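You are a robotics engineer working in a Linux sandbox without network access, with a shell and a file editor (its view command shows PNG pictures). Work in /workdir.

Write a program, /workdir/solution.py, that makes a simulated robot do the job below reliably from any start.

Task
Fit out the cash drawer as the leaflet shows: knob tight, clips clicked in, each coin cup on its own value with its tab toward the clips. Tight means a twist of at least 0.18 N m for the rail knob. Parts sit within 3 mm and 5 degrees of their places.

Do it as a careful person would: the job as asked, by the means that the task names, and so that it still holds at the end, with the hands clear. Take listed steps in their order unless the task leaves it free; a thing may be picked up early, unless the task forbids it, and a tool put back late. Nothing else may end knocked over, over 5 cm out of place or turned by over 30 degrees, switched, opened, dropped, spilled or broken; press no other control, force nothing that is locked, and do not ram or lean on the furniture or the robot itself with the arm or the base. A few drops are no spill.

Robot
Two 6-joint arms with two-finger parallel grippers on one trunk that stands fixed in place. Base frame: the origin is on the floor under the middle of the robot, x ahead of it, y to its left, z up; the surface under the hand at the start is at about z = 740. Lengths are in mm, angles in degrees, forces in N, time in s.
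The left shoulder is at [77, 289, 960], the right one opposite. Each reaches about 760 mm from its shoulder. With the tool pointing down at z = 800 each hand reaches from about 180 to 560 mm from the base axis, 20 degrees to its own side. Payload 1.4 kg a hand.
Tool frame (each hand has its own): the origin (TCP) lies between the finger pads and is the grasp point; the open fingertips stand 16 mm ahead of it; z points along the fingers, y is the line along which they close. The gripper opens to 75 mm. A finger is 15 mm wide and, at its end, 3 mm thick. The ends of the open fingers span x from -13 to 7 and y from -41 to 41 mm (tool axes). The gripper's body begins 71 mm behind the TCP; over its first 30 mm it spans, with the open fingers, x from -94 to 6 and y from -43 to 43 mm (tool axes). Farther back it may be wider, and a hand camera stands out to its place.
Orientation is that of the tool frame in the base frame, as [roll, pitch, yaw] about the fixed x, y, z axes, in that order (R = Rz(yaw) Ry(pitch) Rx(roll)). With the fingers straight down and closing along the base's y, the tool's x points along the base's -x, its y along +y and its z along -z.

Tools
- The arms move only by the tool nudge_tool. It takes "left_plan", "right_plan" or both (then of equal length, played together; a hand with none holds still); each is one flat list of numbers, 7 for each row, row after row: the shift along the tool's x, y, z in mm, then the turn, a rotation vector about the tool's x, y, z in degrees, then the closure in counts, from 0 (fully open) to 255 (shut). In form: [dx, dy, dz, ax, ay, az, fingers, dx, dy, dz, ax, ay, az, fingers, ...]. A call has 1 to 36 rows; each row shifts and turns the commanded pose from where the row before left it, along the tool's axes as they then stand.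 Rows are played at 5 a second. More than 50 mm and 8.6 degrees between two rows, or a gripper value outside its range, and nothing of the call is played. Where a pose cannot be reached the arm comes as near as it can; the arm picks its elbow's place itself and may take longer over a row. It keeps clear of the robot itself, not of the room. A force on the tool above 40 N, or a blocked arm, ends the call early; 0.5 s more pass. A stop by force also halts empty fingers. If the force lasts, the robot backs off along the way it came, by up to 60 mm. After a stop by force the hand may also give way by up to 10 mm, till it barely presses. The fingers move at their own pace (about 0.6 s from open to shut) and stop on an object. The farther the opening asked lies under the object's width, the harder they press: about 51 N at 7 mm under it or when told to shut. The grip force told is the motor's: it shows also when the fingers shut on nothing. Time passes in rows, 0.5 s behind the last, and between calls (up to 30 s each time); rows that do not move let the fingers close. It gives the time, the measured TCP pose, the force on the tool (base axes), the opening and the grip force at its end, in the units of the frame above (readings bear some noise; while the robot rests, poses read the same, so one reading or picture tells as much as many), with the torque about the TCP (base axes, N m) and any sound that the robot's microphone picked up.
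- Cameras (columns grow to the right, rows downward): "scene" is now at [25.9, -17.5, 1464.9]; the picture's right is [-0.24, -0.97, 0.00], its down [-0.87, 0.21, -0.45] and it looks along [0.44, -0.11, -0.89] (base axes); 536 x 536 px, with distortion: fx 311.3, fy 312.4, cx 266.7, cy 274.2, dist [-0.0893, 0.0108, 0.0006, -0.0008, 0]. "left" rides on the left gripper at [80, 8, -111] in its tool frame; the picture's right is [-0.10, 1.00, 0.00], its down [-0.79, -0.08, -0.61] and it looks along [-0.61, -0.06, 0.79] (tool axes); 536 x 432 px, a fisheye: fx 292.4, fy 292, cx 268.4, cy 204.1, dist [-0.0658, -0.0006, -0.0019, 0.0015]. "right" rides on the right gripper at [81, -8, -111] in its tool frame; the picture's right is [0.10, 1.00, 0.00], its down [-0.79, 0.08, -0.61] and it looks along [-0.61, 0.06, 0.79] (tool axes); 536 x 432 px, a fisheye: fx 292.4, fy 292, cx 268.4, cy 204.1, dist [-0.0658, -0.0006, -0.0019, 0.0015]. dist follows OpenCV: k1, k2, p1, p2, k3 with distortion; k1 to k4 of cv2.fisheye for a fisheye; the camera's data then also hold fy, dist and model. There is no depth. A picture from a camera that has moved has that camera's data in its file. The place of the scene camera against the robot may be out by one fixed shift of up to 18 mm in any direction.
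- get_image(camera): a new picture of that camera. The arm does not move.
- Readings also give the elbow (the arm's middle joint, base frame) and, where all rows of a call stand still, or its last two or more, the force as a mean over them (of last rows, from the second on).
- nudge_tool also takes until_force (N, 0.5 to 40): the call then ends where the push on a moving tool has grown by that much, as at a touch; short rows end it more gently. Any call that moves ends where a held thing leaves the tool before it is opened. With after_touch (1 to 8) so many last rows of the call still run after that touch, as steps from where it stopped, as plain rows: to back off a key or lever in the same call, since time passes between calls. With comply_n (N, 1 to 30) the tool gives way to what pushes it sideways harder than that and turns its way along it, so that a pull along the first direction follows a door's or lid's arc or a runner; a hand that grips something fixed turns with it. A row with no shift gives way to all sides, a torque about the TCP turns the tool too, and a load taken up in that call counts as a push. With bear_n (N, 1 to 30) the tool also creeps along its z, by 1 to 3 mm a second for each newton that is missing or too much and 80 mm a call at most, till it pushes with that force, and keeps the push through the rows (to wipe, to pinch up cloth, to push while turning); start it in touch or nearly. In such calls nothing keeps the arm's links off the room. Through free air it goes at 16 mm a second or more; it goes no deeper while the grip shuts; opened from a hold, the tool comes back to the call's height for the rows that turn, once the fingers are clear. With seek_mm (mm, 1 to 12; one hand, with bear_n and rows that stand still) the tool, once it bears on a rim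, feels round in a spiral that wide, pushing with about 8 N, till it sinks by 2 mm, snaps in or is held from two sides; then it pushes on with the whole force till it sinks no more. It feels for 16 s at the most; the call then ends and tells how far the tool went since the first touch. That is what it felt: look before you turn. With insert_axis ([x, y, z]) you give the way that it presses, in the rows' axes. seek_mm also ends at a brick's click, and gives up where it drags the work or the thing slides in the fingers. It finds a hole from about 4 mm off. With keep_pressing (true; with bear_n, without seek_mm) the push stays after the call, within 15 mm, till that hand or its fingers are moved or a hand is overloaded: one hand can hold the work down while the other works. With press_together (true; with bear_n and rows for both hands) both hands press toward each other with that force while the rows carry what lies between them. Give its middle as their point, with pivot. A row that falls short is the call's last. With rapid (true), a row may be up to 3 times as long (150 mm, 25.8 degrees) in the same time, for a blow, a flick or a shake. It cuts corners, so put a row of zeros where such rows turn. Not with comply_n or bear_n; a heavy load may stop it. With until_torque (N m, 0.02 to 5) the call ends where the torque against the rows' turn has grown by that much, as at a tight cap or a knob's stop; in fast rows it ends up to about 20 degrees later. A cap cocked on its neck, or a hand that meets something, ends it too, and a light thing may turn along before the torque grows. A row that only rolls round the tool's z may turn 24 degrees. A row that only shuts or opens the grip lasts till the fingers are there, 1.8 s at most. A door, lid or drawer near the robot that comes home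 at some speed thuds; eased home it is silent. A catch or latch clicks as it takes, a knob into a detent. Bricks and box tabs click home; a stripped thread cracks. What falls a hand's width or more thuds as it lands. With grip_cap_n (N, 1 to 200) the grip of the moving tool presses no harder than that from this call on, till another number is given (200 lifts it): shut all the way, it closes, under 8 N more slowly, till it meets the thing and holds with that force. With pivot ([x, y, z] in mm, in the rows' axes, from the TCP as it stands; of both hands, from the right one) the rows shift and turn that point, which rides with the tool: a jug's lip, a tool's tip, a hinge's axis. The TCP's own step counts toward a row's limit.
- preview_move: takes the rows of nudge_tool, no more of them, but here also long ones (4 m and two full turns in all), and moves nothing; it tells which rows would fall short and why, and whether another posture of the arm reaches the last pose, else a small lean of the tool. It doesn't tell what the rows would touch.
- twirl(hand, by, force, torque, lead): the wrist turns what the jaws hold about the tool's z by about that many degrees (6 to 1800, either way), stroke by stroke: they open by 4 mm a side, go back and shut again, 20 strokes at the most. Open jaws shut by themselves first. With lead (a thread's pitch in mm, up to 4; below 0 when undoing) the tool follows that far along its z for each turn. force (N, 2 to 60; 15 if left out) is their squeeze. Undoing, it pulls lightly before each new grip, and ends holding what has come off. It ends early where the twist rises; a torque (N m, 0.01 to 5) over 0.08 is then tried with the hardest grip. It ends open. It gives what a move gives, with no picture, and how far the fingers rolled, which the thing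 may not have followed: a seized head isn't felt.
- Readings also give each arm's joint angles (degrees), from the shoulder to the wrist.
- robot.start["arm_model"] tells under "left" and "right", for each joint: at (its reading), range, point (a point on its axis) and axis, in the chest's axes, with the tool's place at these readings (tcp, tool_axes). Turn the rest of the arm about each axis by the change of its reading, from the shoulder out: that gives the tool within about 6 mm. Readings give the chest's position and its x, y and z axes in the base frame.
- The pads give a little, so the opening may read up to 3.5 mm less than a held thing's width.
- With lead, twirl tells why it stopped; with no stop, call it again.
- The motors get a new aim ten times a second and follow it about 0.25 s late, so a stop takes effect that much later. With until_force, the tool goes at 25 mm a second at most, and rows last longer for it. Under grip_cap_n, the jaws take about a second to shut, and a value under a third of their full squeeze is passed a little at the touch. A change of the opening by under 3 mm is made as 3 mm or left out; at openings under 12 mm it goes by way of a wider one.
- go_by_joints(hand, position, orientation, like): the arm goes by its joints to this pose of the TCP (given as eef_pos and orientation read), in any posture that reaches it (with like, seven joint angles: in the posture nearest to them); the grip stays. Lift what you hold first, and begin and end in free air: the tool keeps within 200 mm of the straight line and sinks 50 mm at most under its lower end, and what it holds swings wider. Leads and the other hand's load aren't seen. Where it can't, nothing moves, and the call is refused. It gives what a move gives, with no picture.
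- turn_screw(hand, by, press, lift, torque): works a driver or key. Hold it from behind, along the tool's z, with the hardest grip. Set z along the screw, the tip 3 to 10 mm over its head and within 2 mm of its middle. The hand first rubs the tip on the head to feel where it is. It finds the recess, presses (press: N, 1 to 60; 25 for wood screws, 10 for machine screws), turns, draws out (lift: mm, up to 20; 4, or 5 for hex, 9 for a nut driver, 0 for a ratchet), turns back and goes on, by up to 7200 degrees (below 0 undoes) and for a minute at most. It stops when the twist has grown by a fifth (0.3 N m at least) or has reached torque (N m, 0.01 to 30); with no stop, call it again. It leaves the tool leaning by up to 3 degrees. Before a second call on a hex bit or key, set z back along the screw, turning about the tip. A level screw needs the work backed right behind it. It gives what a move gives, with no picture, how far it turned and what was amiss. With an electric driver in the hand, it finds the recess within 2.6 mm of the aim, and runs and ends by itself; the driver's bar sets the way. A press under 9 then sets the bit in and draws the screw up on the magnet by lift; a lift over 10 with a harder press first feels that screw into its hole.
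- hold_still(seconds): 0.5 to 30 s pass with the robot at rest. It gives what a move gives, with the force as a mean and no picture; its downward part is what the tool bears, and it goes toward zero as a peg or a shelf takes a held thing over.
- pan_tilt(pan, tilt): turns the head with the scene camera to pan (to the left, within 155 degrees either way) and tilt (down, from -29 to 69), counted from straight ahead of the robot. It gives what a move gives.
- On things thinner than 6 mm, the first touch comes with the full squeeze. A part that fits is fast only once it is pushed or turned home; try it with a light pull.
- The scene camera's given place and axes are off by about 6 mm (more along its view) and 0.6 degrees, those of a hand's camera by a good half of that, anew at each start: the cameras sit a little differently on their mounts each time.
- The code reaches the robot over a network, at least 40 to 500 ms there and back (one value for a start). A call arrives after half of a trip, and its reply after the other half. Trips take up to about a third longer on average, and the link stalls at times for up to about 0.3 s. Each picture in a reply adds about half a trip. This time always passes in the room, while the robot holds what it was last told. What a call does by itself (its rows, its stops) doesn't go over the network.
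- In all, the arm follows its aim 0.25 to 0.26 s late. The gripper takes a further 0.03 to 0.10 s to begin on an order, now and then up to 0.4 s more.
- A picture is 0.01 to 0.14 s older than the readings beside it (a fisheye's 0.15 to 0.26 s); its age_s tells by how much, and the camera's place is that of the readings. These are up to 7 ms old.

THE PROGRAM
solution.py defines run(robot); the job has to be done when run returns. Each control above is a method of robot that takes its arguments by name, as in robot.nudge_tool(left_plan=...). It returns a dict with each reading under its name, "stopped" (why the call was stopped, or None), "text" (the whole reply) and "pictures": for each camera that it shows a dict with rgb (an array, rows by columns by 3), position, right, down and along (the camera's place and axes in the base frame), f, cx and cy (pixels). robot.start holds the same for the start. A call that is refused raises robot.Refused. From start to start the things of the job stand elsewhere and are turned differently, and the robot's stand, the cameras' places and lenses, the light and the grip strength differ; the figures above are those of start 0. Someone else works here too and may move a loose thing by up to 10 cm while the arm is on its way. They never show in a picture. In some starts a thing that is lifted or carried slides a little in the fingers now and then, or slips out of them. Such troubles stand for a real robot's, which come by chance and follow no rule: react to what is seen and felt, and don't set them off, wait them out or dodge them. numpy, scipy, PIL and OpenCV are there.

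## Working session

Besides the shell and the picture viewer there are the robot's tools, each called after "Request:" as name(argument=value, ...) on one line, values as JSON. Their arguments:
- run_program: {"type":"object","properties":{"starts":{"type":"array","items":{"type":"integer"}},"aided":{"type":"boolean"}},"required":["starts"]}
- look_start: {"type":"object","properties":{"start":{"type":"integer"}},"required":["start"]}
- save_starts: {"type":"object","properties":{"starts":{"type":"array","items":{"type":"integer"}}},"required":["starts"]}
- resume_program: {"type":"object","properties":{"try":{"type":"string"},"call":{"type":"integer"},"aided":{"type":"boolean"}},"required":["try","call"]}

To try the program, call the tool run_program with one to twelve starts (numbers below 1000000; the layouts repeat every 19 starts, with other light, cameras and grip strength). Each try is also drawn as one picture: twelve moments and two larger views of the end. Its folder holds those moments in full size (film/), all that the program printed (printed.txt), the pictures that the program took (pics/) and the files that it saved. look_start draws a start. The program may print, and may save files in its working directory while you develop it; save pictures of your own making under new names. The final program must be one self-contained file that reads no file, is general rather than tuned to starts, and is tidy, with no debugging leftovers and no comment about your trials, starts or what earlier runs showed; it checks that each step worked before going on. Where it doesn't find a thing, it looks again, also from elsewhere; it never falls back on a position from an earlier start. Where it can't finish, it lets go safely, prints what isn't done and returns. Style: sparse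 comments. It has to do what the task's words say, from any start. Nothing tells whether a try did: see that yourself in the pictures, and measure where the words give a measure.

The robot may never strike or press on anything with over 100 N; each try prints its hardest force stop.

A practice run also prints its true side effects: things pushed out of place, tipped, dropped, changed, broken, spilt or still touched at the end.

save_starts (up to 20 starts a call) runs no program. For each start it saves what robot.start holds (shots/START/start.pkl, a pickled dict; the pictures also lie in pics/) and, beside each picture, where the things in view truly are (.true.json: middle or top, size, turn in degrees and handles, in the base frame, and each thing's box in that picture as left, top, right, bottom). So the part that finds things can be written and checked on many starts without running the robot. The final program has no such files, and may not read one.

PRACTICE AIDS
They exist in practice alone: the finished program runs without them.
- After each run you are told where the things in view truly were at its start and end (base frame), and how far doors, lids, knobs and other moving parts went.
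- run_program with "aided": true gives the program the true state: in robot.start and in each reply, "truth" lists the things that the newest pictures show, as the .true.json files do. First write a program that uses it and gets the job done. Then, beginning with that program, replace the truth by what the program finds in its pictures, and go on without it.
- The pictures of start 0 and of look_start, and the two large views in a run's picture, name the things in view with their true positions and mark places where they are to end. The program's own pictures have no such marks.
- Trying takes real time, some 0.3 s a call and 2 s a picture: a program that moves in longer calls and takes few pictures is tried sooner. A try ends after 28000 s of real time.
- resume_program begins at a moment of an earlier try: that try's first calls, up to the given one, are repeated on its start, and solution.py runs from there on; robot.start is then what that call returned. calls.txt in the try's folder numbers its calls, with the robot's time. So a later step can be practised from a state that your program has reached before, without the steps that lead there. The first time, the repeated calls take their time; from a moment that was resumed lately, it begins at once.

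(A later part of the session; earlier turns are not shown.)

```bash
cd /workdir && cat dev/s1.py dev/s2.py
```

```text
def aligned(part, T, like):
    """Of the poses in which the part looks the same, the one nearest to like."""
    if part.kind == "knob":
        x = like[:3, 0] @ T[:3, :3]
        return T @ pose(R=rz(heading(x)))
    twins = [T]
    if part.turns == 180:
        flips = (rz(180), rx(180), ry(180))
        twins += [T @ pose(part.model.middle - R @ part.model.middle, R) for R in flips]
    return min(twins, key=lambda U: gap_between(U, like)[1])


def reach(arm, W, way, backs):
    """Goes in to W by steps, each of which makes up for what the last one lacked."""
    for back in backs:
        U = shifted(W, way * back)
        for _ in range(3):
            stopped, miss = arm.glide(U), arm.miss(U)
            log("approach", back, miss, arm.force)  #D
            lag = -miss[:3] @ way
            if stopped or lag > 10 or lag > 2.5 and arm.force[2] > 8:
                raise Trouble("the fingers met something")
            if np.abs(miss[:3] @ W[:3, :3] * (1, 0.6, 1)).max() < (1.5 if not back else 0):
                break
            arm.correct(U, 0.9 if back else 0.7)
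            if back and np.abs(miss[:3]).max() < 3.5:
                break


def take(cell, thing, hold):
    """Closes the fingers on the thing, unless a last look shows that the hold no longer suits."""
    arm = hold.arm
    cell.other(arm).park()
    above = arm.above(hold.W, hold.way, 42)
    arm.travel(above, hold.gap)
    arm.correct(above, 0.6)
    view = arm.look()
    hidden = appearance(view, thing.part, thing.T, cell.seen(thing, arm))[2] < 0.3
    seen, thing.sure = hidden or cell.review(view, arm, thing), False
    if not seen:
        raise Trouble("it is not in sight")
    thing.T = aligned(thing.part, thing.T, hold.T)
    W = thing.T @ hold.G
    if hold.rough:
        W = shifted(hold.W, apply(W, 12 * Z) - apply(hold.W, 12 * Z))
    far, turn = gap_between(W, hold.W)[0], gap_between(thing.T, hold.T)[1]
    log("take", far, turn, clearance(hand_at(W, hold.gap), cell.standing(thing), 2))  #D
    if far > 8 or turn > 8 or slack(arm.posture.joints(W)) < 1 or clearance(hand_at(W, hold.gap), cell.standing(thing), 2) < -0.5:
        thing.sure = True
        return False
    try:
        reach(arm, W, hold.way, (13, 0))
        arm.close(thing, hold)
    except Trouble:
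        arm.withdraw(hold.way)
        raise
    thing.sure = True
    return True


def hand_over(cell, leg):
    """One hand holds the thing up, and the other, led by its camera, takes it."""
    giver, taker, hold = leg.take.arm, leg.put.arm, leg.put
    thing = giver.held
    taker.park()
    giver.travel(leg.meeting @ leg.take.G)
    T = giver.W @ giver.grip
    taker.travel(leg.meeting @ hold.G @ pose((0, 0, -50)), min(75, hold.width + 18))
    try:
        for back, size in ((22, 2.2), (0, 1)):
            view = taker.look()
            giver.check_hold()
            others = cell.seen(thing, taker)
            found = Sighting(view, thing.part, T, others, spread(2 * size, 2.2 * size))
            found = track(view, thing.part, found.T, others)
            log("passed", found, "change", (inv(T) @ found.T)[:3, 3], rotvec((inv(T) @ found.T)[:3, :3]))  #D
            if found.score < 0.5:
                raise Trouble("the other hand can't make it out")
            thing.T = T = aligned(thing.part, found.T, T)
            giver.grip, W = inv(giver.W) @ T, T @ hold.G
            if clearance(hand_at(W, taker.gap), hand_at(giver.W, giver.gap), 3) < 2:
                raise Trouble("it has turned in the fingers")
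            reach(taker, W, -W[:3, 2], (back,) if back else (11, 0))
        taker.close(thing, hold)
    except Trouble:
        taker.withdraw(-taker.W[:3, 2], 50)
        raise
    giver.held = None
    giver.play([giver.aim], [min(75, giver.width + 14)])
    giver.withdraw(-giver.W[:3, 2], 50)
    giver.park()


def inspect(cell, arm, view):
    """Makes sure that the thing is still held, and finds out if it has slid in the fingers."""
    thing, W = arm.held, arm.W
    arm.check_hold()
    others, T, pads = cell.seen(thing, arm), W @ arm.grip, apply(W, (0, 0, 8))
    root = in_axes(W[:3, :3], spread((0.5, 0.4, 0.5), (0.9, 0.5, 0.4)))
    tight = Sighting(view, thing.part, T, others, root, pads)
    score, best = max(0.4, tight.score + 0.06), twist(root @ tight.fit.tempered(15)[0], pads) @ T if tight.score > 0.4 else T
    log("held", tight, "change", (inv(T) @ best)[:3, 3], rotvec((inv(T) @ best)[:3, :3]))  #D
    trials = [(0, 1.5)] + [(turn, 5) for turn in (0, 15, -15, 30, -30, 50, -50)]
    for k, (turn, askew) in enumerate(trials if thing.part is not DIVIDER else ()):
        if k and score > 0.62:
            break
        root = in_axes(W[:3, :3], spread((3, 0.6, 3), (askew, 5, askew)))
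        wide = Sighting(view, thing.part, twist(np.r_[0, 0, 0, W[:3, 1] * turn], pads) @ T, others, root, pads)
        if wide.score > score + 0.03 * bool(k):
            score, best = wide.score, wide.T
            log("SLID", wide, "change", (inv(T) @ best)[:3, 3], rotvec((inv(T) @ best)[:3, :3]))  #D
    thing.T = aligned(thing.part, best, T)
    arm.grip = inv(W) @ thing.T


def inspect_from_side(cell, arm):
    """The other hand's camera sees what the own one, which looks along the pads, can't."""
    thing, W, other = arm.held, arm.W, cell.other(arm)
    thing.T = T = W @ arm.grip
    side = unit(W[:3, 1] * np.sign(W[1, 1] * other.side) + 0.6 * Z)
    try:
        view = cell.look_at(thing.centre, [other], (), cell.fixed[1:2], side, thing=thing)[1]
    except Trouble:
        return
    arm.check_hold()
    for size in (1, 2.5):
        root = in_axes(W[:3, :3], spread((3 * size, 0.5, 3 * size), (0.4, 4 * size, 0.4)))
        sighting = Sighting(view, thing.part, T, cell.seen(thing, other), root, apply(W, (0, 0, 8)))
        log("side", sighting, "change", (inv(T) @ sighting.T)[:3, 3], rotvec((inv(T) @ sighting.T)[:3, :3]))  #D
        if sighting.score > SURE:
            found = aligned(thing.part, sighting.T, T)
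            thing.T = found if max(gap_between(found, T)) > 3 else blend(T, found, 0.5)
            arm.grip = inv(W) @ thing.T
            return


BEND = 0.22
SHIFT_X, SHIFT_Y, SHIFT_Z, ROLL, PITCH, YAW = np.eye(6)


class Guide:
    """Leads a held thing down to its goal. place is the shift and turn by which it is to be off the goal,
    point is the point of the thing, counted from the goal's origin, whose height is meant."""

    def __init__(self, cell, arm, goal):
        self.cell, self.arm, self.goal, self.place, self.point = cell, arm, goal, np.zeros(6), np.zeros(3)

    def at(self, h):
        h -= (rot(self.place[3:]) @ self.point)[2]
        return twist(self.place + h * SHIFT_Z, self.goal[:3, 3]) @ self.goal @ inv(self.arm.grip)

    def offset(self, beyond=0):
        point = self.goal[:3, 3] + self.point + beyond
        return apply(self.arm.W @ self.arm.grip @ inv(self.goal), point) - point

    @property
    def load(self):
        """The upward force on the hand, beyond what friction in the joints feigns."""
        return max(0.0, self.arm.force[2] - 2.5)

    def go(self, *heights, pace=10.0):
        """Gives the height reached. A loaded arm bends more than its joints tell."""
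        stopped = self.arm.play([self.arm.order(self.at(h)) for h in heights], None, pace)
        log("go %.1f" % heights[-1], self.place[[0, 1, 4, 5]], "is", self.offset(), "F", self.arm.force, "M", self.arm.torque * 10, "gap", self.arm.gap)  #D
        self.arm.check_hold()
        if stopped:
            raise Trouble(stopped)
        return self.offset()[2] + BEND * self.load

    def hover(self, h):
        """Comes to rest at this height, led by the cameras."""
        arm = self.arm
        arm.travel(arm.above(self.at(h), Z, 14))
        for rise in (7, 0):
            inspect(self.cell, arm, arm.look(self.cell.fixed[1:2]))
            if rise and arm.held.part is DIVIDER:
                inspect_from_side(self.cell, arm)
            self.go(h + rise)
            arm.correct(self.at(h + rise), 0.9 if rise else 0.6)

    def has_slid(self):
        before = self.offset()
        inspect(self.cell, self.arm, self.arm.look([]))
        return np.linalg.norm(self.offset() - before) > 1.2

    def peck(self, rim, along_x=SHIFT_X, along_y=SHIFT_Y, play=0.6, tries=30, sunk=2.8, lift=4.0, depth=6.0, broad=False, beyond=0):
        """Lowers the point on the rim of its hole, each time where the hole most likely is, till it sinks.

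        along_x and along_y are the changes of place that move the point by a millimetre that way, or None.
        Of a broad thing, the torque tells which side has met the rim."""
        arm, free = self.arm, np.array([along_x is not None, along_y is not None])
        moves = np.array([way for way in (along_x, along_y) if way is not None])
        spots = np.stack(np.meshgrid(*[np.arange(-4.5, 4.6, 0.25)] * len(moves)), -1).reshape(-1, len(moves))
        sight = (arm.W @ arm.mount)[:2, 2][free]
        prior = (1 + ((spots ** 2).sum(1) - 0.5 * (spots @ sight) ** 2) / 2.2) ** -2.0
        odds, aim = prior, np.zeros(len(moves))
        for count in range(1, tries + 1):
            h = self.go(rim + lift, rim + lift, rim - 1, rim - depth)
            if h > rim - sunk and self.load < 1.5:
                arm.trim[2] = max(-8, arm.trim[2] - 2)
                h = self.go(rim - depth - 1)
            if h < rim - sunk:
                return
            landed = self.offset(beyond)[:2][free]
            odds = odds * (1 - 0.9 * np.exp(-((spots - landed) ** 2).sum(1) / (2 * play ** 2)))
            if broad and self.load > 1.5:
                touch = arm.W[1, 3] - self.goal[1, 3] + 1000 * arm.torque[0] / arm.force[2]
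                odds = odds * (1 - 0.55 * np.tanh(touch / 25) * np.tanh(2 * (spots[:, -1] - landed[-1])))
            arm.trim[2] += min(2, max(0, self.load - 2.2 * depth) / 3)
            if count % 8 == 0:
                self.go(rim + lift)
                odds = prior if self.has_slid() else odds
            target = spots[odds.argmax()]
            self.place = self.place + (target - aim + 0.6 * np.clip(aim - landed, -3, 3)) @ moves
            aim = target
        raise Trouble("it does not go in")


def enter_socket(guide):
    guide.hover(12.5)
    guide.peck(8.3 + RAIL_TOP - guide.goal[2, 3])


def set_down(guide):
    if guide.goal[2, 3] > RAIL_TOP:
        enter_socket(guide)
    else:
        guide.hover(14)
        guide.go(4, -2.5)


def let_go(arm, gap, way):
    thing = arm.held
    thing.T, arm.held = arm.W @ arm.grip, None
    arm.play([arm.aim], [gap])
    arm.withdraw(way)


def put_away(cell, arm):
    """Lowers what the hand holds, as it hangs, onto the nearest free place or else onto what is below, and lets go."""
    thing, W, others = arm.held, arm.W, cell.obstacles(arm)
    low, centre = lowest(arm.bodies(W)), apply(W @ arm.grip, thing.part.model.middle) * (1, 1, 0)
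    free = (U for place in sorted(PLACES, key=lambda p: np.linalg.norm(p - centre)) for U in [shifted(W, place - centre - Z * low)]
            if slack(arm.posture.joints(U)) > 2 and clearance(arm.bodies(shifted(U, Z * 6)), others, 5) >= 5)
    try:
        U = next(free, None)
        if U is None:
            U = next(U for down in range(0, 400, 3) for U in [shifted(W, -Z * down)] if clearance(arm.bodies(U), others, 2) < 2)
        arm.travel(arm.above(U, Z, 15))
        arm.glide(U, None, 8)
    finally:
        if arm.held:
            let_go(arm, min(75, arm.gap + 14), Z)
        thing.sure = False


def seat_divider(guide):
    """Dips the rear end into its slot and leans it on the ledge, then feels for the front slot and levels out."""
    guide.place, guide.point = -2.8 * SHIFT_X + 2.5 * PITCH, 62 * X
    guide.hover(43)
    guide.peck(38.7, None, SHIFT_Y, 0.7, 12)
    guide.place[0] += 3 - guide.offset()[0]
    guide.point = -62 * X
    guide.peck(32.6, None, 0.5 * SHIFT_Y - math.degrees(1 / 124) * YAW, 0.7, 12, lift=3, depth=5)
    guide.place[4], guide.point = 0, np.zeros(3)
    guide.place[0] -= 2
    for h in (19, 8, -3):
        if guide.go(h) > h + 6 and guide.go(h + 9, h - 3) > h + 6:
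            raise Trouble("it sticks in the slots")


def seat_rail(guide):
    """Threads the rail on the stud, then turns it till it drops on the pegs."""
    guide.hover(24)
    guide.peck(19.8)
    guide.peck(8.5, -math.degrees(1 / 141) * YAW, None, 1.0, 12, beyond=141 * Y)
    guide.go(-2)


def press(cell, arm, W):
    """Presses down from W, ever harder, and tells whether that brought a click. It ends with a light load."""
    clicks, start, down = cell.clicks, arm.W[2, 3], 3.0
    while down < 42:
        before = arm.force[2]
        stopped = arm.glide(shifted(W, -Z * down), None, 5)
        log("press", down, "F", arm.force, "sunk", start - arm.W[2, 3], "gap", arm.gap)  #D
        if stopped or cell.clicks > clicks or arm.force[2] > 32 or start - arm.W[2, 3] - BEND * arm.force[2] > 9:
            break
        down += 2.5 if arm.force[2] - before > 8 or np.linalg.norm(arm.force) > 22 else 4.5
    arm.play([blend(arm.aim, arm.reading, 0.85)] * 2, None, 8)
    return cell.clicks > clicks


def seat_clip(guide):
    """Puts the peg in its socket and presses till it clicks."""
    clicks = guide.cell.clicks
    enter_socket(guide)
    if guide.cell.clicks == clicks:
        press(guide.cell, guide.arm, guide.at(-2))
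    guide.arm.held.fast = guide.cell.clicks > clicks


def press_clip(cell, clip):
    """Presses a clip that has not clicked home with the shut fingertips."""
    top, others = apply(clip.T, (0, 0, 17.4)), cell.standing(clip)
    turns = np.array([hand_down(yaw, tilt) for yaw in range(-90, 91, 15) for tilt in range(0, 53, 6)])
    poses = np.array([pose(top - R @ (np.clip(-25 * R[2, 0], -6, 5), 0, 16), R) for R in turns])
    costs = np.array([strain(arm, poses, 30) for arm in cell.arms])
    for a, k in zip(*np.unravel_index(np.argsort(costs, axis=None), costs.shape)):
        if np.isfinite(costs[a, k]) and clearance(hand_at(poses[k], 0), others, 4) >= 4:
            arm, W = cell.arms[a], poses[k]
            cell.other(arm).park()
            arm.travel(arm.above(W, Z, 30), 0)
            arm.look()
            try:
                reach(arm, shifted(W, Z * 5), Z, (10, 0))
                clip.fast = press(cell, arm, W)
            finally:
                arm.withdraw(Z)
            return


def seat_cup(guide):
    """Keeps off the walls till it is between them, then slides down along them and feels for the gap between the ribs."""
    x, y = guide.goal[:2, 3]
    wall, side = (1 if x > -78 else -1) * SHIFT_X, np.sign(y) * (abs(y) > 75) * SHIFT_Y
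    guide.place = off = -2 * wall - 0.7 * side
    guide.hover(46)
    for h, share in ((36, 1), (27, x > -78), (19, 0)):
        guide.place = off * share
        reached = guide.go(h)
        if reached > h + 2.5 and guide.load > 3:
            guide.peck(reached, play=1.5, tries=8, depth=5)
        else:
            guide.arm.correct(guide.at(h), 0.7)
    guide.place = 4 * wall + 2 * side
    try:
        guide.peck(8.2, None, SHIFT_Y, 0.7, 10, sunk=2.5, depth=4.5, broad=True)
    except Trouble:
        guide.place = np.zeros(6)
        guide.peck(8.2, play=0.7, tries=20, sunk=2.5, depth=4.5, broad=True)
    guide.place[:2] -= 0.5 * (guide.place[:2] - guide.offset()[:2])
    guide.go(-1.5)


def best_stroke(cell, arms):
    """The arm, and the hand's poses along the longest clockwise stroke that it can give the knob on its stud."""
    found, others = [], cell.standing(cell.knob)
    turns = np.array([pose((RAIL_X, 0, RAIL_TOP), rz(-a)) for a in np.arange(0, 560, 8)])
    for arm in arms:
        for tilt in np.arange(-30, 53, 7.5):
            R = hand_down(0, tilt)
            W = turns @ pose((0, 0, 19.5) - 10 * R[:, 2], R)
            q = np.array([arm.posture.joints(shifted(W, Z * up)) for up in (-8, 14)])
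            fine = (slack(q).min(0) > 3) & (np.abs(np.diff(q[0], axis=0, prepend=q[0, :1])).max(1) < 25)
            run = 0
            for k, good in enumerate(fine):
                run = min(run + 1, 20) if good else 0
                if run > 3:
                    span = slice(k + 1 - run, k + 1)
                    found.append((tilt ** 2 / 400 - run - 0.05 * slack(q[:, span]).min(), arm, W[span]))
    for _, arm, W in sorted(found, key=lambda f: f[0])[:150]:
        if all(clearance(hand_at(U, 38), others, 3) >= 3 for U in W[::-2]):
            return arm, W
    raise Trouble("no hand can turn it")


def seat_knob(guide):
    guide.hover(14)
    guide.peck(10.7, play=1.0, sunk=2.0)


def knob_height(cell, arm):
    """How far the knob stands above the rail."""
    knob = cell.knob
    T = pose((RAIL_X, 0, knob.T[2, 3]))
    sighting = Sighting(arm.look(cell.fixed[1:2]), KNOB, T, cell.seen(knob, arm), spread((0.5, 0.5, 2.5), 0.5))
    log("knob", sighting)  #D
    if sighting.score < SURE:
        knob.sure = False
        raise Trouble("it is not on the stud")
    knob.T = pose(sighting.T[:3, 3])
    return knob.T[2, 3] - RAIL_TOP


def tighten(cell):
    """Turns the knob stroke by stroke till it is down on the rail and resists with about twice the twist asked."""
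    arm, stroke = best_stroke(cell, cell.arms)
    cell.other(arm).park()
    arm.travel(arm.above(shifted(stroke[0], Z * 6), Z, 35), 40)
    h, drag, checked = knob_height(cell, arm), [0.08], []
    arm.play([arm.order(shifted(stroke[0], Z * up)) for up in (h + 15, h)], None, 15)
    for count in range(1, 90):
        path = [shifted(W, Z * (h - 0.5)) for W in stroke]
        arm.play([arm.aim], [0])
        stopped, most = arm.play([arm.order(W) for W in path[1:]], until_torque=0.45), 0.0
        at = int(np.argmin([gap_between(W, arm.W)[1] for W in path]))
        if stopped and "torque" not in stopped:
            raise Trouble(stopped)
        if not stopped:
            drag.append(arm.torque[2])
            h = max(0.5, h - 8 * at / 360)
        while stopped and at + 1 < len(path) and most < 0.36:
            at += 1
            arm.glide(path[at])
            most = max(most, arm.torque[2] - np.median(drag))
        log("stroke", count, at, "h %.1f most %.2f" % (h, most), arm.torque[2], arm.gap)  #D
        arm.play([arm.aim] + [arm.order(W) for W in path[at::-2] + path[:1] * 2], [40] * 30, 45, 17, rapid=True)
        if stopped or count % 4 == 0:
            h = knob_height(cell, arm)
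            checked.append(h)
            if h < 2.8 and most > (0.36 if len(checked) < 14 else 0.24):
                arm.glide(arm.above(arm.W, Z, 35))
                return
            if h > 2.8 and len(checked) > 3 and h > checked[-4] - 0.5:
                break
    arm.glide(arm.above(arm.W, Z, 35))
    raise Trouble("it does not run down its thread")
```

```bash
cd /workdir && cat dev/s3.py dev/c1.py dev/main.py
```

```text
def sits(cell, view, arm, thing, goal):
    """Updates the thing from a picture, and tells whether it is at its goal."""
    part, others = thing.part, cell.seen(thing, arm)
    there = Sighting(view, part, goal, others, spread((1.2, 1.2, 0.8), (0.7, 0.7, 1.5)))
    free = track(view, part, there.T, others)
    best = free if free.score > there.score + 0.08 else there
    far, turn = difference(part, best.T, goal)
    log("sits", thing.name, there, free, far, turn)  #D
    thing.T, thing.sure = best.T, best.score > 0.5
    return thing.sure and far < (5 if part is KNOB else 2.7) and turn < 4.5


def fit(cell, thing, goals, seat, fees=0.0, tries=8):
    """Brings the thing to one of the goals, and tells whether it is seen to sit there."""
    shunned, fumbles, blanks = [], 0, 0
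    for _ in range(tries):
        arm, leg = cell.holder(thing), None
        try:
            if blanks > 1 or not arm and not cell.find(thing):
                break
            planner = Planner(cell, thing, goals, fees, shunned)
            leg = arm and fumbles in (2, 4) and planner.plan(arm, True) or planner.plan(arm)
            log("PLAN", thing.name, leg)  #D
            if not leg:
                thing.sure, blanks = False, blanks + (not arm)
                if arm:
                    put_away(cell, arm)
                continue
            if not arm:
                fumbles = 0
                if not take(cell, thing, leg.take):
                    continue
            if leg.meeting is not None:
                hand_over(cell, leg)
            arm = leg.put.arm
            (seat if leg.final else set_down)(Guide(cell, arm, leg.put.T))
            let_go(arm, leg.put.gap, leg.put.way)
            view = arm.look()
            goal = leg.put.T @ pose(Z * 6.7 * (thing.part is KNOB))
            if leg.final and (sits(cell, view, arm, thing, goal) or thing.fast):
                thing.T, thing.sure, thing.done = goal, True, True
                return True
            thing.sure = cell.spot(view, arm, thing, 1)
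        except Trouble as trouble:
            log("TROUBLE", thing.name, trouble)  #D
            fumbles += 1
            if not arm and leg:
                shunned.append(leg.take.W)
    if arm := cell.holder(thing):
        put_away(cell, arm)
    return False


def fit_dividers(cell):
    for divider in sorted(cell.dividers, key=lambda t: t.centre[1] if t.sure else 1e4):
        taken = [round(t.T[1, 3]) for t in cell.dividers if t.done]
        slots = [y for y in (-75, 0, 75) if y not in taken]
        if not divider.done:
            fit(cell, divider, [pose((39.6, slots[0], FLOOR), rz(a)) for a in (0, 180)], seat_divider)
    return all(t.done for t in cell.dividers)


def fit_rail(cell):
    return cell.rail.done or fit(cell, cell.rail, [pose((RAIL_X, 0, LEDGE), rz(a)) for a in (-90, 90)], seat_rail)


def fit_knob(cell):
    knob = cell.knob
    for _ in range(4):
        if not knob.fast and (knob.done or fit(cell, knob, [pose((RAIL_X, 0, RAIL_TOP), rz(a)) for a in range(0, 360, 15)], seat_knob)):
            try:
                tighten(cell)
                knob.fast = True
            except Trouble as trouble:
                log("TROUBLE", trouble)  #D
                knob.done = knob.sure
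    return knob.fast


def fit_clips(cell):
    """Clips behind the rail go first, while the way over it is free. Those from the holder go to the farthest socket first,
    so that a nearer one can serve as a stop, but they leave the farthest ones to clips that lie about."""
    def order(clip):
        return (3, 0) if clip.T is None else (1 if clip.at_home else 0 if clip.centre[0] > 150 else 2, clip.centre[1])

    for choosy in (True, False):
        for clip in sorted(cell.clips, key=order):
            if not clip.done:
                sockets = [T[1, 3] for T in cell.free_sockets(clip)]
                if choosy and clip.at_home:
                    strays = sum(not t.done and order(t)[0] > 1 for t in cell.clips)
                    sockets = [sockets[max(0, len(sockets) - 1 - strays)]]
                fit(cell, clip, [pose((RAIL_X, y, RAIL_TOP)) for y in sockets], seat_clip, np.subtract(sockets, sockets[-1]) / 50)
            if clip.done and not clip.fast:
                press_clip(cell, clip)
    return all(t.done and t.fast for t in cell.clips)


def check(cell):
    """Looks at each fitted part once more, and again from another side at one that seems amiss."""
    doubtful = [thing for thing in cell.things if thing.done]
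    for target in ((-70, -75, 20), (50, -75, 30), (-70, 75, 20), (50, 75, 30)):
        arm, view = cell.look_at(target, ranges=(115, 150))
        for thing in [t for t in doubtful if np.linalg.norm(t.centre - target) < 110]:
            goal = thing.T
            if sits(cell, view, arm, thing, goal):
                doubtful.remove(thing)
            thing.T, thing.sure = goal, True
    for thing in doubtful:
        goal, past, thing.done = thing.T, [], False
        while not thing.done and len(past) < 2:
            thing.T = goal
            arm, view = cell.look_at(thing.centre, None, past, thing=thing)
            past.append(view.T[:3, 3])
            thing.done = sits(cell, view, arm, thing, goal) or thing.fast


def fit_cups(cell):
    for x, paints in CUP_ROWS:
        for paint, y in list(zip(paints, COLUMNS))[::-1] * 2:
            if not cell.cups[paint].done:
                fit(cell, cell.cups[paint], [pose((x, y, FLOOR))], seat_cup)
    check(cell)
    return all(cup.done for cup in cell.cups.values())


def attempt(step, *arguments):
    try:
        return step(*arguments)
    except Exception as trouble:
        print("%s: %s" % (step.__name__, trouble))
        log("TROUBLE", step.__name__, trouble, "" if isinstance(trouble, Trouble) else "CRASH " + traceback.format_exc())  #D


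def leave(cell):
    """Lets go of whatever is still held and takes the hands away."""
    for arm in cell.arms:
        if arm.held:
            attempt(put_away, cell, arm)
    for arm in cell.arms * 2:
        if arm.posture and not arm.parked:
            attempt(arm.park)


SURE = 0.55
USUAL = {"divider": (-85, 255, 0), "rail": (0, 400, 0), "knob": (-60, 345, 0), "clip": (180, 200, 0), "cup": (0, -330, 0)}
SWEEP = np.array([(x, y, 0) for x in (-110, 175) for y in (-470, -280, -90, 90, 280, 470)], float)
DECK = Model().box(-140, 158, -400, 400, 792, 855, "hand").done(50)
TRUNK = Model().rod((0, 0, 600), (0, 0, 1500), 75, "hand", 8).box(-148, 166, -408, 408, 784, 863, "hand").done(12)


class Cell:
    """The robot and what it knows of the station."""

    def __init__(self, robot):
        self.robot, self.arms, self.clicks = robot, [], 0
        self.arms = [Arm(self, "left"), Arm(self, "right")]
        self.fixed, self.trunk, self.scene, self.scene_gain = [(BOARD, HERE), (DRAWER, HERE)], None, None, np.ones(3)
        self.dividers = [Thing(DIVIDER, "divider") for _ in range(3)]
        self.rail, self.knob = Thing(RAIL, "rail"), Thing(KNOB, "knob")
        self.clips = [Thing(CLIP, "clip") for _ in range(4)]
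        self.cups = {paint: Thing(part, paint + " cup") for paint, part in CUPS.items()}
        self.things = self.dividers + [self.rail, self.knob] + self.clips + list(self.cups.values())

    def call(self, name, **arguments):
        try:
            reply = getattr(self.robot, name)(**arguments)
        except self.robot.Refused as refusal:
            raise Trouble(refusal) from None
        self.clicks += any("heard" in line and ("snap" in line or "click" in line) for line in reply["text"].splitlines())
        for arm in self.arms if "left_eef_pos" in reply else ():
            arm.read(reply)
        return reply

    def other(self, arm):
        return self.arms[arm is self.arms[0]]

    def holder(self, thing):
        return next((arm for arm in self.arms if arm.held is thing), None)

    def lying(self, but=None):
        return [t for t in self.things if t is not but and t.T is not None and not self.holder(t)]

    def standing(self, but=None):
        """All but the hands and what they hold."""
        return self.fixed + [self.trunk] + [t.body for t in self.lying(but)]

    def obstacles(self, arm):
        other = self.other(arm)
        return self.standing() + other.bodies(other.W)

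    def seen(self, but, arm=None):
        """What a camera can expect to see."""
        bodies = self.fixed + [(DECK, self.trunk[1])] + [t.body for t in self.lying(but) if t.sure]
        for each in self.arms if arm else ():
            if each is arm or not each.parked:
                bodies.append((make_hand(round(each.gap)), each.W))
            if each.held not in (None, but):
                bodies.append((each.held.part.model, each.W @ each.grip))
        return bodies

    def free_sockets(self, but=None):
        return [T for T in SOCKETS if all(gap_between(T, t.T)[0] > 15 for t in self.lying(but) if t.part is CLIP)]

    def relief(self, but=None):
        return Relief([(BOARD, HERE), (DRAWER, HERE)] + [t.body for t in self.lying(but) if t.done])

    def begin(self):
        for arm in self.arms:
            count = math.ceil(np.abs(arm.rest - arm.q).max() / 5) + 1
            arm.play([forward(arm.side, arm.q + (arm.rest - arm.q) * (i + 1) / count) for i in range(count)])
        for pan, tilt in ((0, 60), (-12, 54), (12, 66)):
            self.call("pan_tilt", pan=pan, tilt=tilt)
            view = View(self.call("get_image", camera="scene")["pictures"]["scene"])
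            fit = find_station(view, 754)
            log("station", fit.T[:3, 3], fit.support)  #D
            if fit.support > 0.3:
                break
        else:
            raise Trouble("the drawer is not in sight")
        station = pose((*fit.T[:2, 3], 754), rz(heading(fit.T[:3, 0])))
        self.trunk, self.scene_pose = (TRUNK, inv(station)), inv(fit.T)
        for arm in self.arms:
            arm.posture = Posture(arm.side, station)
        self.overview(view)
        leaflet = find_leaflet(self.scene, self.fixed)
        self.fixed.append((LEAFLET, pose((210, 0, TABLE)) if leaflet is None else leaflet))
        for arm in self.arms:
            self.warm_up(arm)
            if arm.side > 0:
                self.check_stock(arm)
        for cup in self.cups.values():
            self.glimpse(cup)
        for thing in self.things[::-1]:
            self.find(thing, True)

    def overview(self, view=None):
        if view is None:
            for arm in self.arms:
                arm.park()
            view = View(self.call("get_image", camera="scene")["pictures"]["scene"])
        view.T = self.scene_pose @ view.T
        fit = Fit([(view, [t.body for t in self.lying() if t.sure])], self.fixed[:2], np.zeros(3), spread((4, 4, 1), (0.2, 0.2, 1)))
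        view.T = inv(fit.move) @ view.T
        self.scene, self.scene_gain = view, balance(view, self.seen(None), self.scene_gain)

    def viewpoint(self, target, arms, past, side, ranges, thing):
        """An arm and a pose from which its camera has a near and open view of the target, unlike the past ones."""
        found = []
        for arm in arms or self.arms:
            other = self.other(arm)
            ahead, busy = heading(target - apply(arm.posture.base, arm.posture.foot)), other.held is not None
            poses = [pose(target - R @ (28, 0, far), R) for far in ((130, 170, 220) if busy else ranges)
                     for yaw in range(-120, 121, 30) for pitch in (-15, 0, 12, 25, 38) for roll in (0, 20, -20, 35, -35)
                     for R in [hand_down(ahead + yaw, pitch, roll)]]
            poses = np.array([shifted(W, Z * max(0, 100 - W[2, 3])) for W in poses])
            eyes = (poses @ arm.mount)[:, :3, 3]
            far = np.linalg.norm(eyes - target, axis=1)
            costs = strain(arm, poses) + far / 70 + (5 if busy else 3) * (1 - (eyes - target) @ side / far)
            costs += sum(2 * np.exp(-np.linalg.norm(eyes - eye, axis=1) / 70) for eye in past) + 1.0 * (not other.parked)
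            around = target + np.array([(0, 0, 0), (14, 0, 0), (-14, 0, 0), (0, 14, 0), (0, -14, 0)])
            if thing:
                around = np.vstack([around] + [apply(thing.T, hull.mean(0)) for hull in thing.part.hulls[:2]] * 2)
            for k in np.argsort(costs)[:120 if busy else 70]:
                hand = arm.bodies(poses[k], 75)
                if np.isfinite(costs[k]) and clearance(hand, self.standing(), 20) >= 20 and (
                        not busy or clearance(hand, other.bodies(other.W), 50) >= 50):
                    depths = np.linalg.norm(around - eyes[k], axis=1)
                    bodies = self.seen(thing, arm if busy else None) + [(make_hand(75), poses[k])]
                    hidden = cast(bodies, eyes[k], (around - eyes[k]) / depths[:, None])[0] < depths - (20 if thing else 45)
                    found.append((costs[k] + 3 * hidden.mean(), arm, poses[k]))
        if not found:
            raise Trouble("no place to look from")
        return min(found, key=lambda f: f[0])[1:]

    def look_at(self, target, arms=None, past=(), marks=None, side=Z, ranges=(85, 115, 160), thing=None):
        arm, W = self.viewpoint(np.array(target, float), arms, past, side, ranges, thing)
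        if not self.other(arm).held:
            self.other(arm).park()
        arm.travel(W, 75)
        return arm, arm.look(marks)

    def warm_up(self, arm):
        """Learns where the camera sits on the hand and where the hand truly is."""
        self.other(arm).park()
        arm.travel(pose((-95, 330 * arm.side, 135), hand_down(35 * arm.side, -8)), 75)
        good = 0
        for gap in (75, 30, 55, 15):
            if good < 2:
                arm.play([arm.aim], [gap])
                good += arm.calibrate()
        past = []
        for target in ((-60, 150, 20), (40, 230, 20), (0, 100, 20), (-60, 260, 0)):
            if len(past) < 1 or np.linalg.norm(arm.posture.root[:3]) > 6 and not view.placed:
                view = self.look_at(np.multiply(target, (1, arm.side, 1)), [arm], past)[1]
                past.append(view.T[:3, 3])
        if not view.placed:
            raise Trouble("the %s hand's camera can't make out the drawer" % arm.name)

    def check_stock(self, arm):
        """Looks for the parts that come in holders."""
        stock = [(part.model, T) for part, homes in HOMES.items() for T in homes]
        for target in ((-70, 290, 15), (90, 290, 25)):
            view = self.look_at(target, [arm], (), self.fixed[:2] + stock)[1]
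            for part, homes in HOMES.items():
                for home in homes:
                    self.check_home(view, arm, part, home)
        for thing in [self.knob] + self.clips:
            if not thing.sure and not self.spot(view, arm, thing) and thing.part is CLIP:
                break

    def check_home(self, view, arm, part, home):
        alike = [t for t in self.things if t.part is part]
        if all(t.sure for t in alike) or any(t.sure and difference(part, t.T, home)[0] < 10 for t in alike):
            return
        others = self.seen(None, arm) + [(p.model, T) for p, homes in HOMES.items() for T in homes if T is not home]
        sighting = Sighting(view, part, home, others, spread((1.5, 1, 0.5), (0.7, 0.7, 1)))
        log("home", part.kind, home[:3, 3], sighting)  #D
        if sighting.score > SURE:
            thing = next(t for t in alike if not t.sure)
            thing.T, thing.sure = sighting.T, True

    def spot(self, view, arm, thing, doubt=0):
        """Updates a thing from a hand's picture and tells whether it was seen. The more doubt, the more poses are tried."""
        part, others, relief = thing.part, self.seen(thing, arm), self.relief(thing)
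        found = []
        if thing.T is not None:
            found = [grounded(view, track(view, part, thing.T, others), others, relief)]
            log("track", thing.name, found[0])  #D
            if found[0].share < 0.6 and not doubt:
                return False
        if not (found and thing.sure) or found[0].score < (0.8 if doubt else 0.65):
            twins = [t.T for t in self.lying(thing) if t.part is part]
            new = detect(view, part, others, relief, None if thing.T is None else thing.centre, 160, doubt > 1)
            found += [s for s in new if all(difference(part, s.T, T)[0] > 12 for T in twins)][:1]
            log("detect", thing.name, *found)  #D

        def stayed(sighting):
            return thing.sure and max(difference(part, sighting.T, thing.T)) < 6

        best = max(found, key=lambda s: s.rank + 0.07 * stayed(s), default=None)
        if best and best.score > SURE - 0.12 * stayed(best):
            thing.T, thing.sure = best.T, best.fit.seen > 35 or stayed(best)
            return thing.sure
        if not best or best.score < 0.35:
            thing.sure = False
        return False

    def review(self, view, arm, thing, doubt=1):
        """Updates the thing and the loose things around it. Tells whether the thing was seen."""
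        seen = self.spot(view, arm, thing, doubt)
        for other in self.lying(thing):
            if not other.done and view.inside(view.project(other.centre), 30):
                if np.linalg.norm(other.centre - thing.centre) < (115 if other.sure else 170):
                    self.spot(view, arm, other)
        return seen

    def glimpse(self, thing):
        """Takes the rough place of a thing from the scene camera's last picture."""
        others = self.fixed + [(DECK, self.trunk[1])] + [t.body for t in self.lying(thing)]
        found = detect(self.scene, thing.part, others, self.relief(thing))[:1]
        log("glimpse", thing.name, *found)  #D
        thing.T = found[0].T if found and found[0].score > 0.3 else None

    def approach(self, thing):
        """Looks at where the thing is believed to be, from a second side if need be."""
        past = []
        while thing.T is not None and len(past) < 2:
            try:
                arm, view = self.look_at(thing.centre, None, past, thing=thing)
            except Trouble:
                break
            past.append(view.T[:3, 3])
            if self.review(view, arm, thing, len(past)):
                return True
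        return False

    def find(self, thing, fresh=False):
        """Tells whether the thing's pose is known, after a search with all cameras if need be."""
        last = np.array(USUAL[thing.part.kind]) if thing.T is None else thing.centre
        if thing.sure or self.approach(thing):
            return True
        if not fresh:
            self.overview()
        self.glimpse(thing)
        if self.approach(thing):
            return True
        for target in sorted(SWEEP, key=lambda p: np.linalg.norm(p - last)):
            try:
                arm, view = self.look_at(target, ranges=(150, 190))
            except Trouble:
                continue
            for found in detect(view, thing.part, self.seen(thing, arm), self.relief(thing))[:2]:
                log("sweep", thing.name, found)  #D
                thing.T, thing.sure = found.T, found.score > 0.7 and found.fit.seen > 100
                if thing.sure or found.score > 0.4 and self.approach(thing):
                    return True
        thing.T = None
        return False


def run(robot):
    cell = Cell(robot)
    try:
        if not resumed(cell):  #D
            cell.begin()  #U
        for step in (fit_dividers, fit_rail, fit_knob, fit_clips, fit_cups):
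            if not any(attempt(step, cell) for _ in range(3)):
                break
            log("=====", step.__name__)  #D
    except Trouble as trouble:
        print("Stopped:", trouble)
    finally:
        leave(cell)
    undone = [t.name for t in cell.things if not (t.done and (t.fast or t.part not in (KNOB, CLIP)))]
    print("Not done: " + ", ".join(undone) if undone else "The drawer is fitted out.")
```

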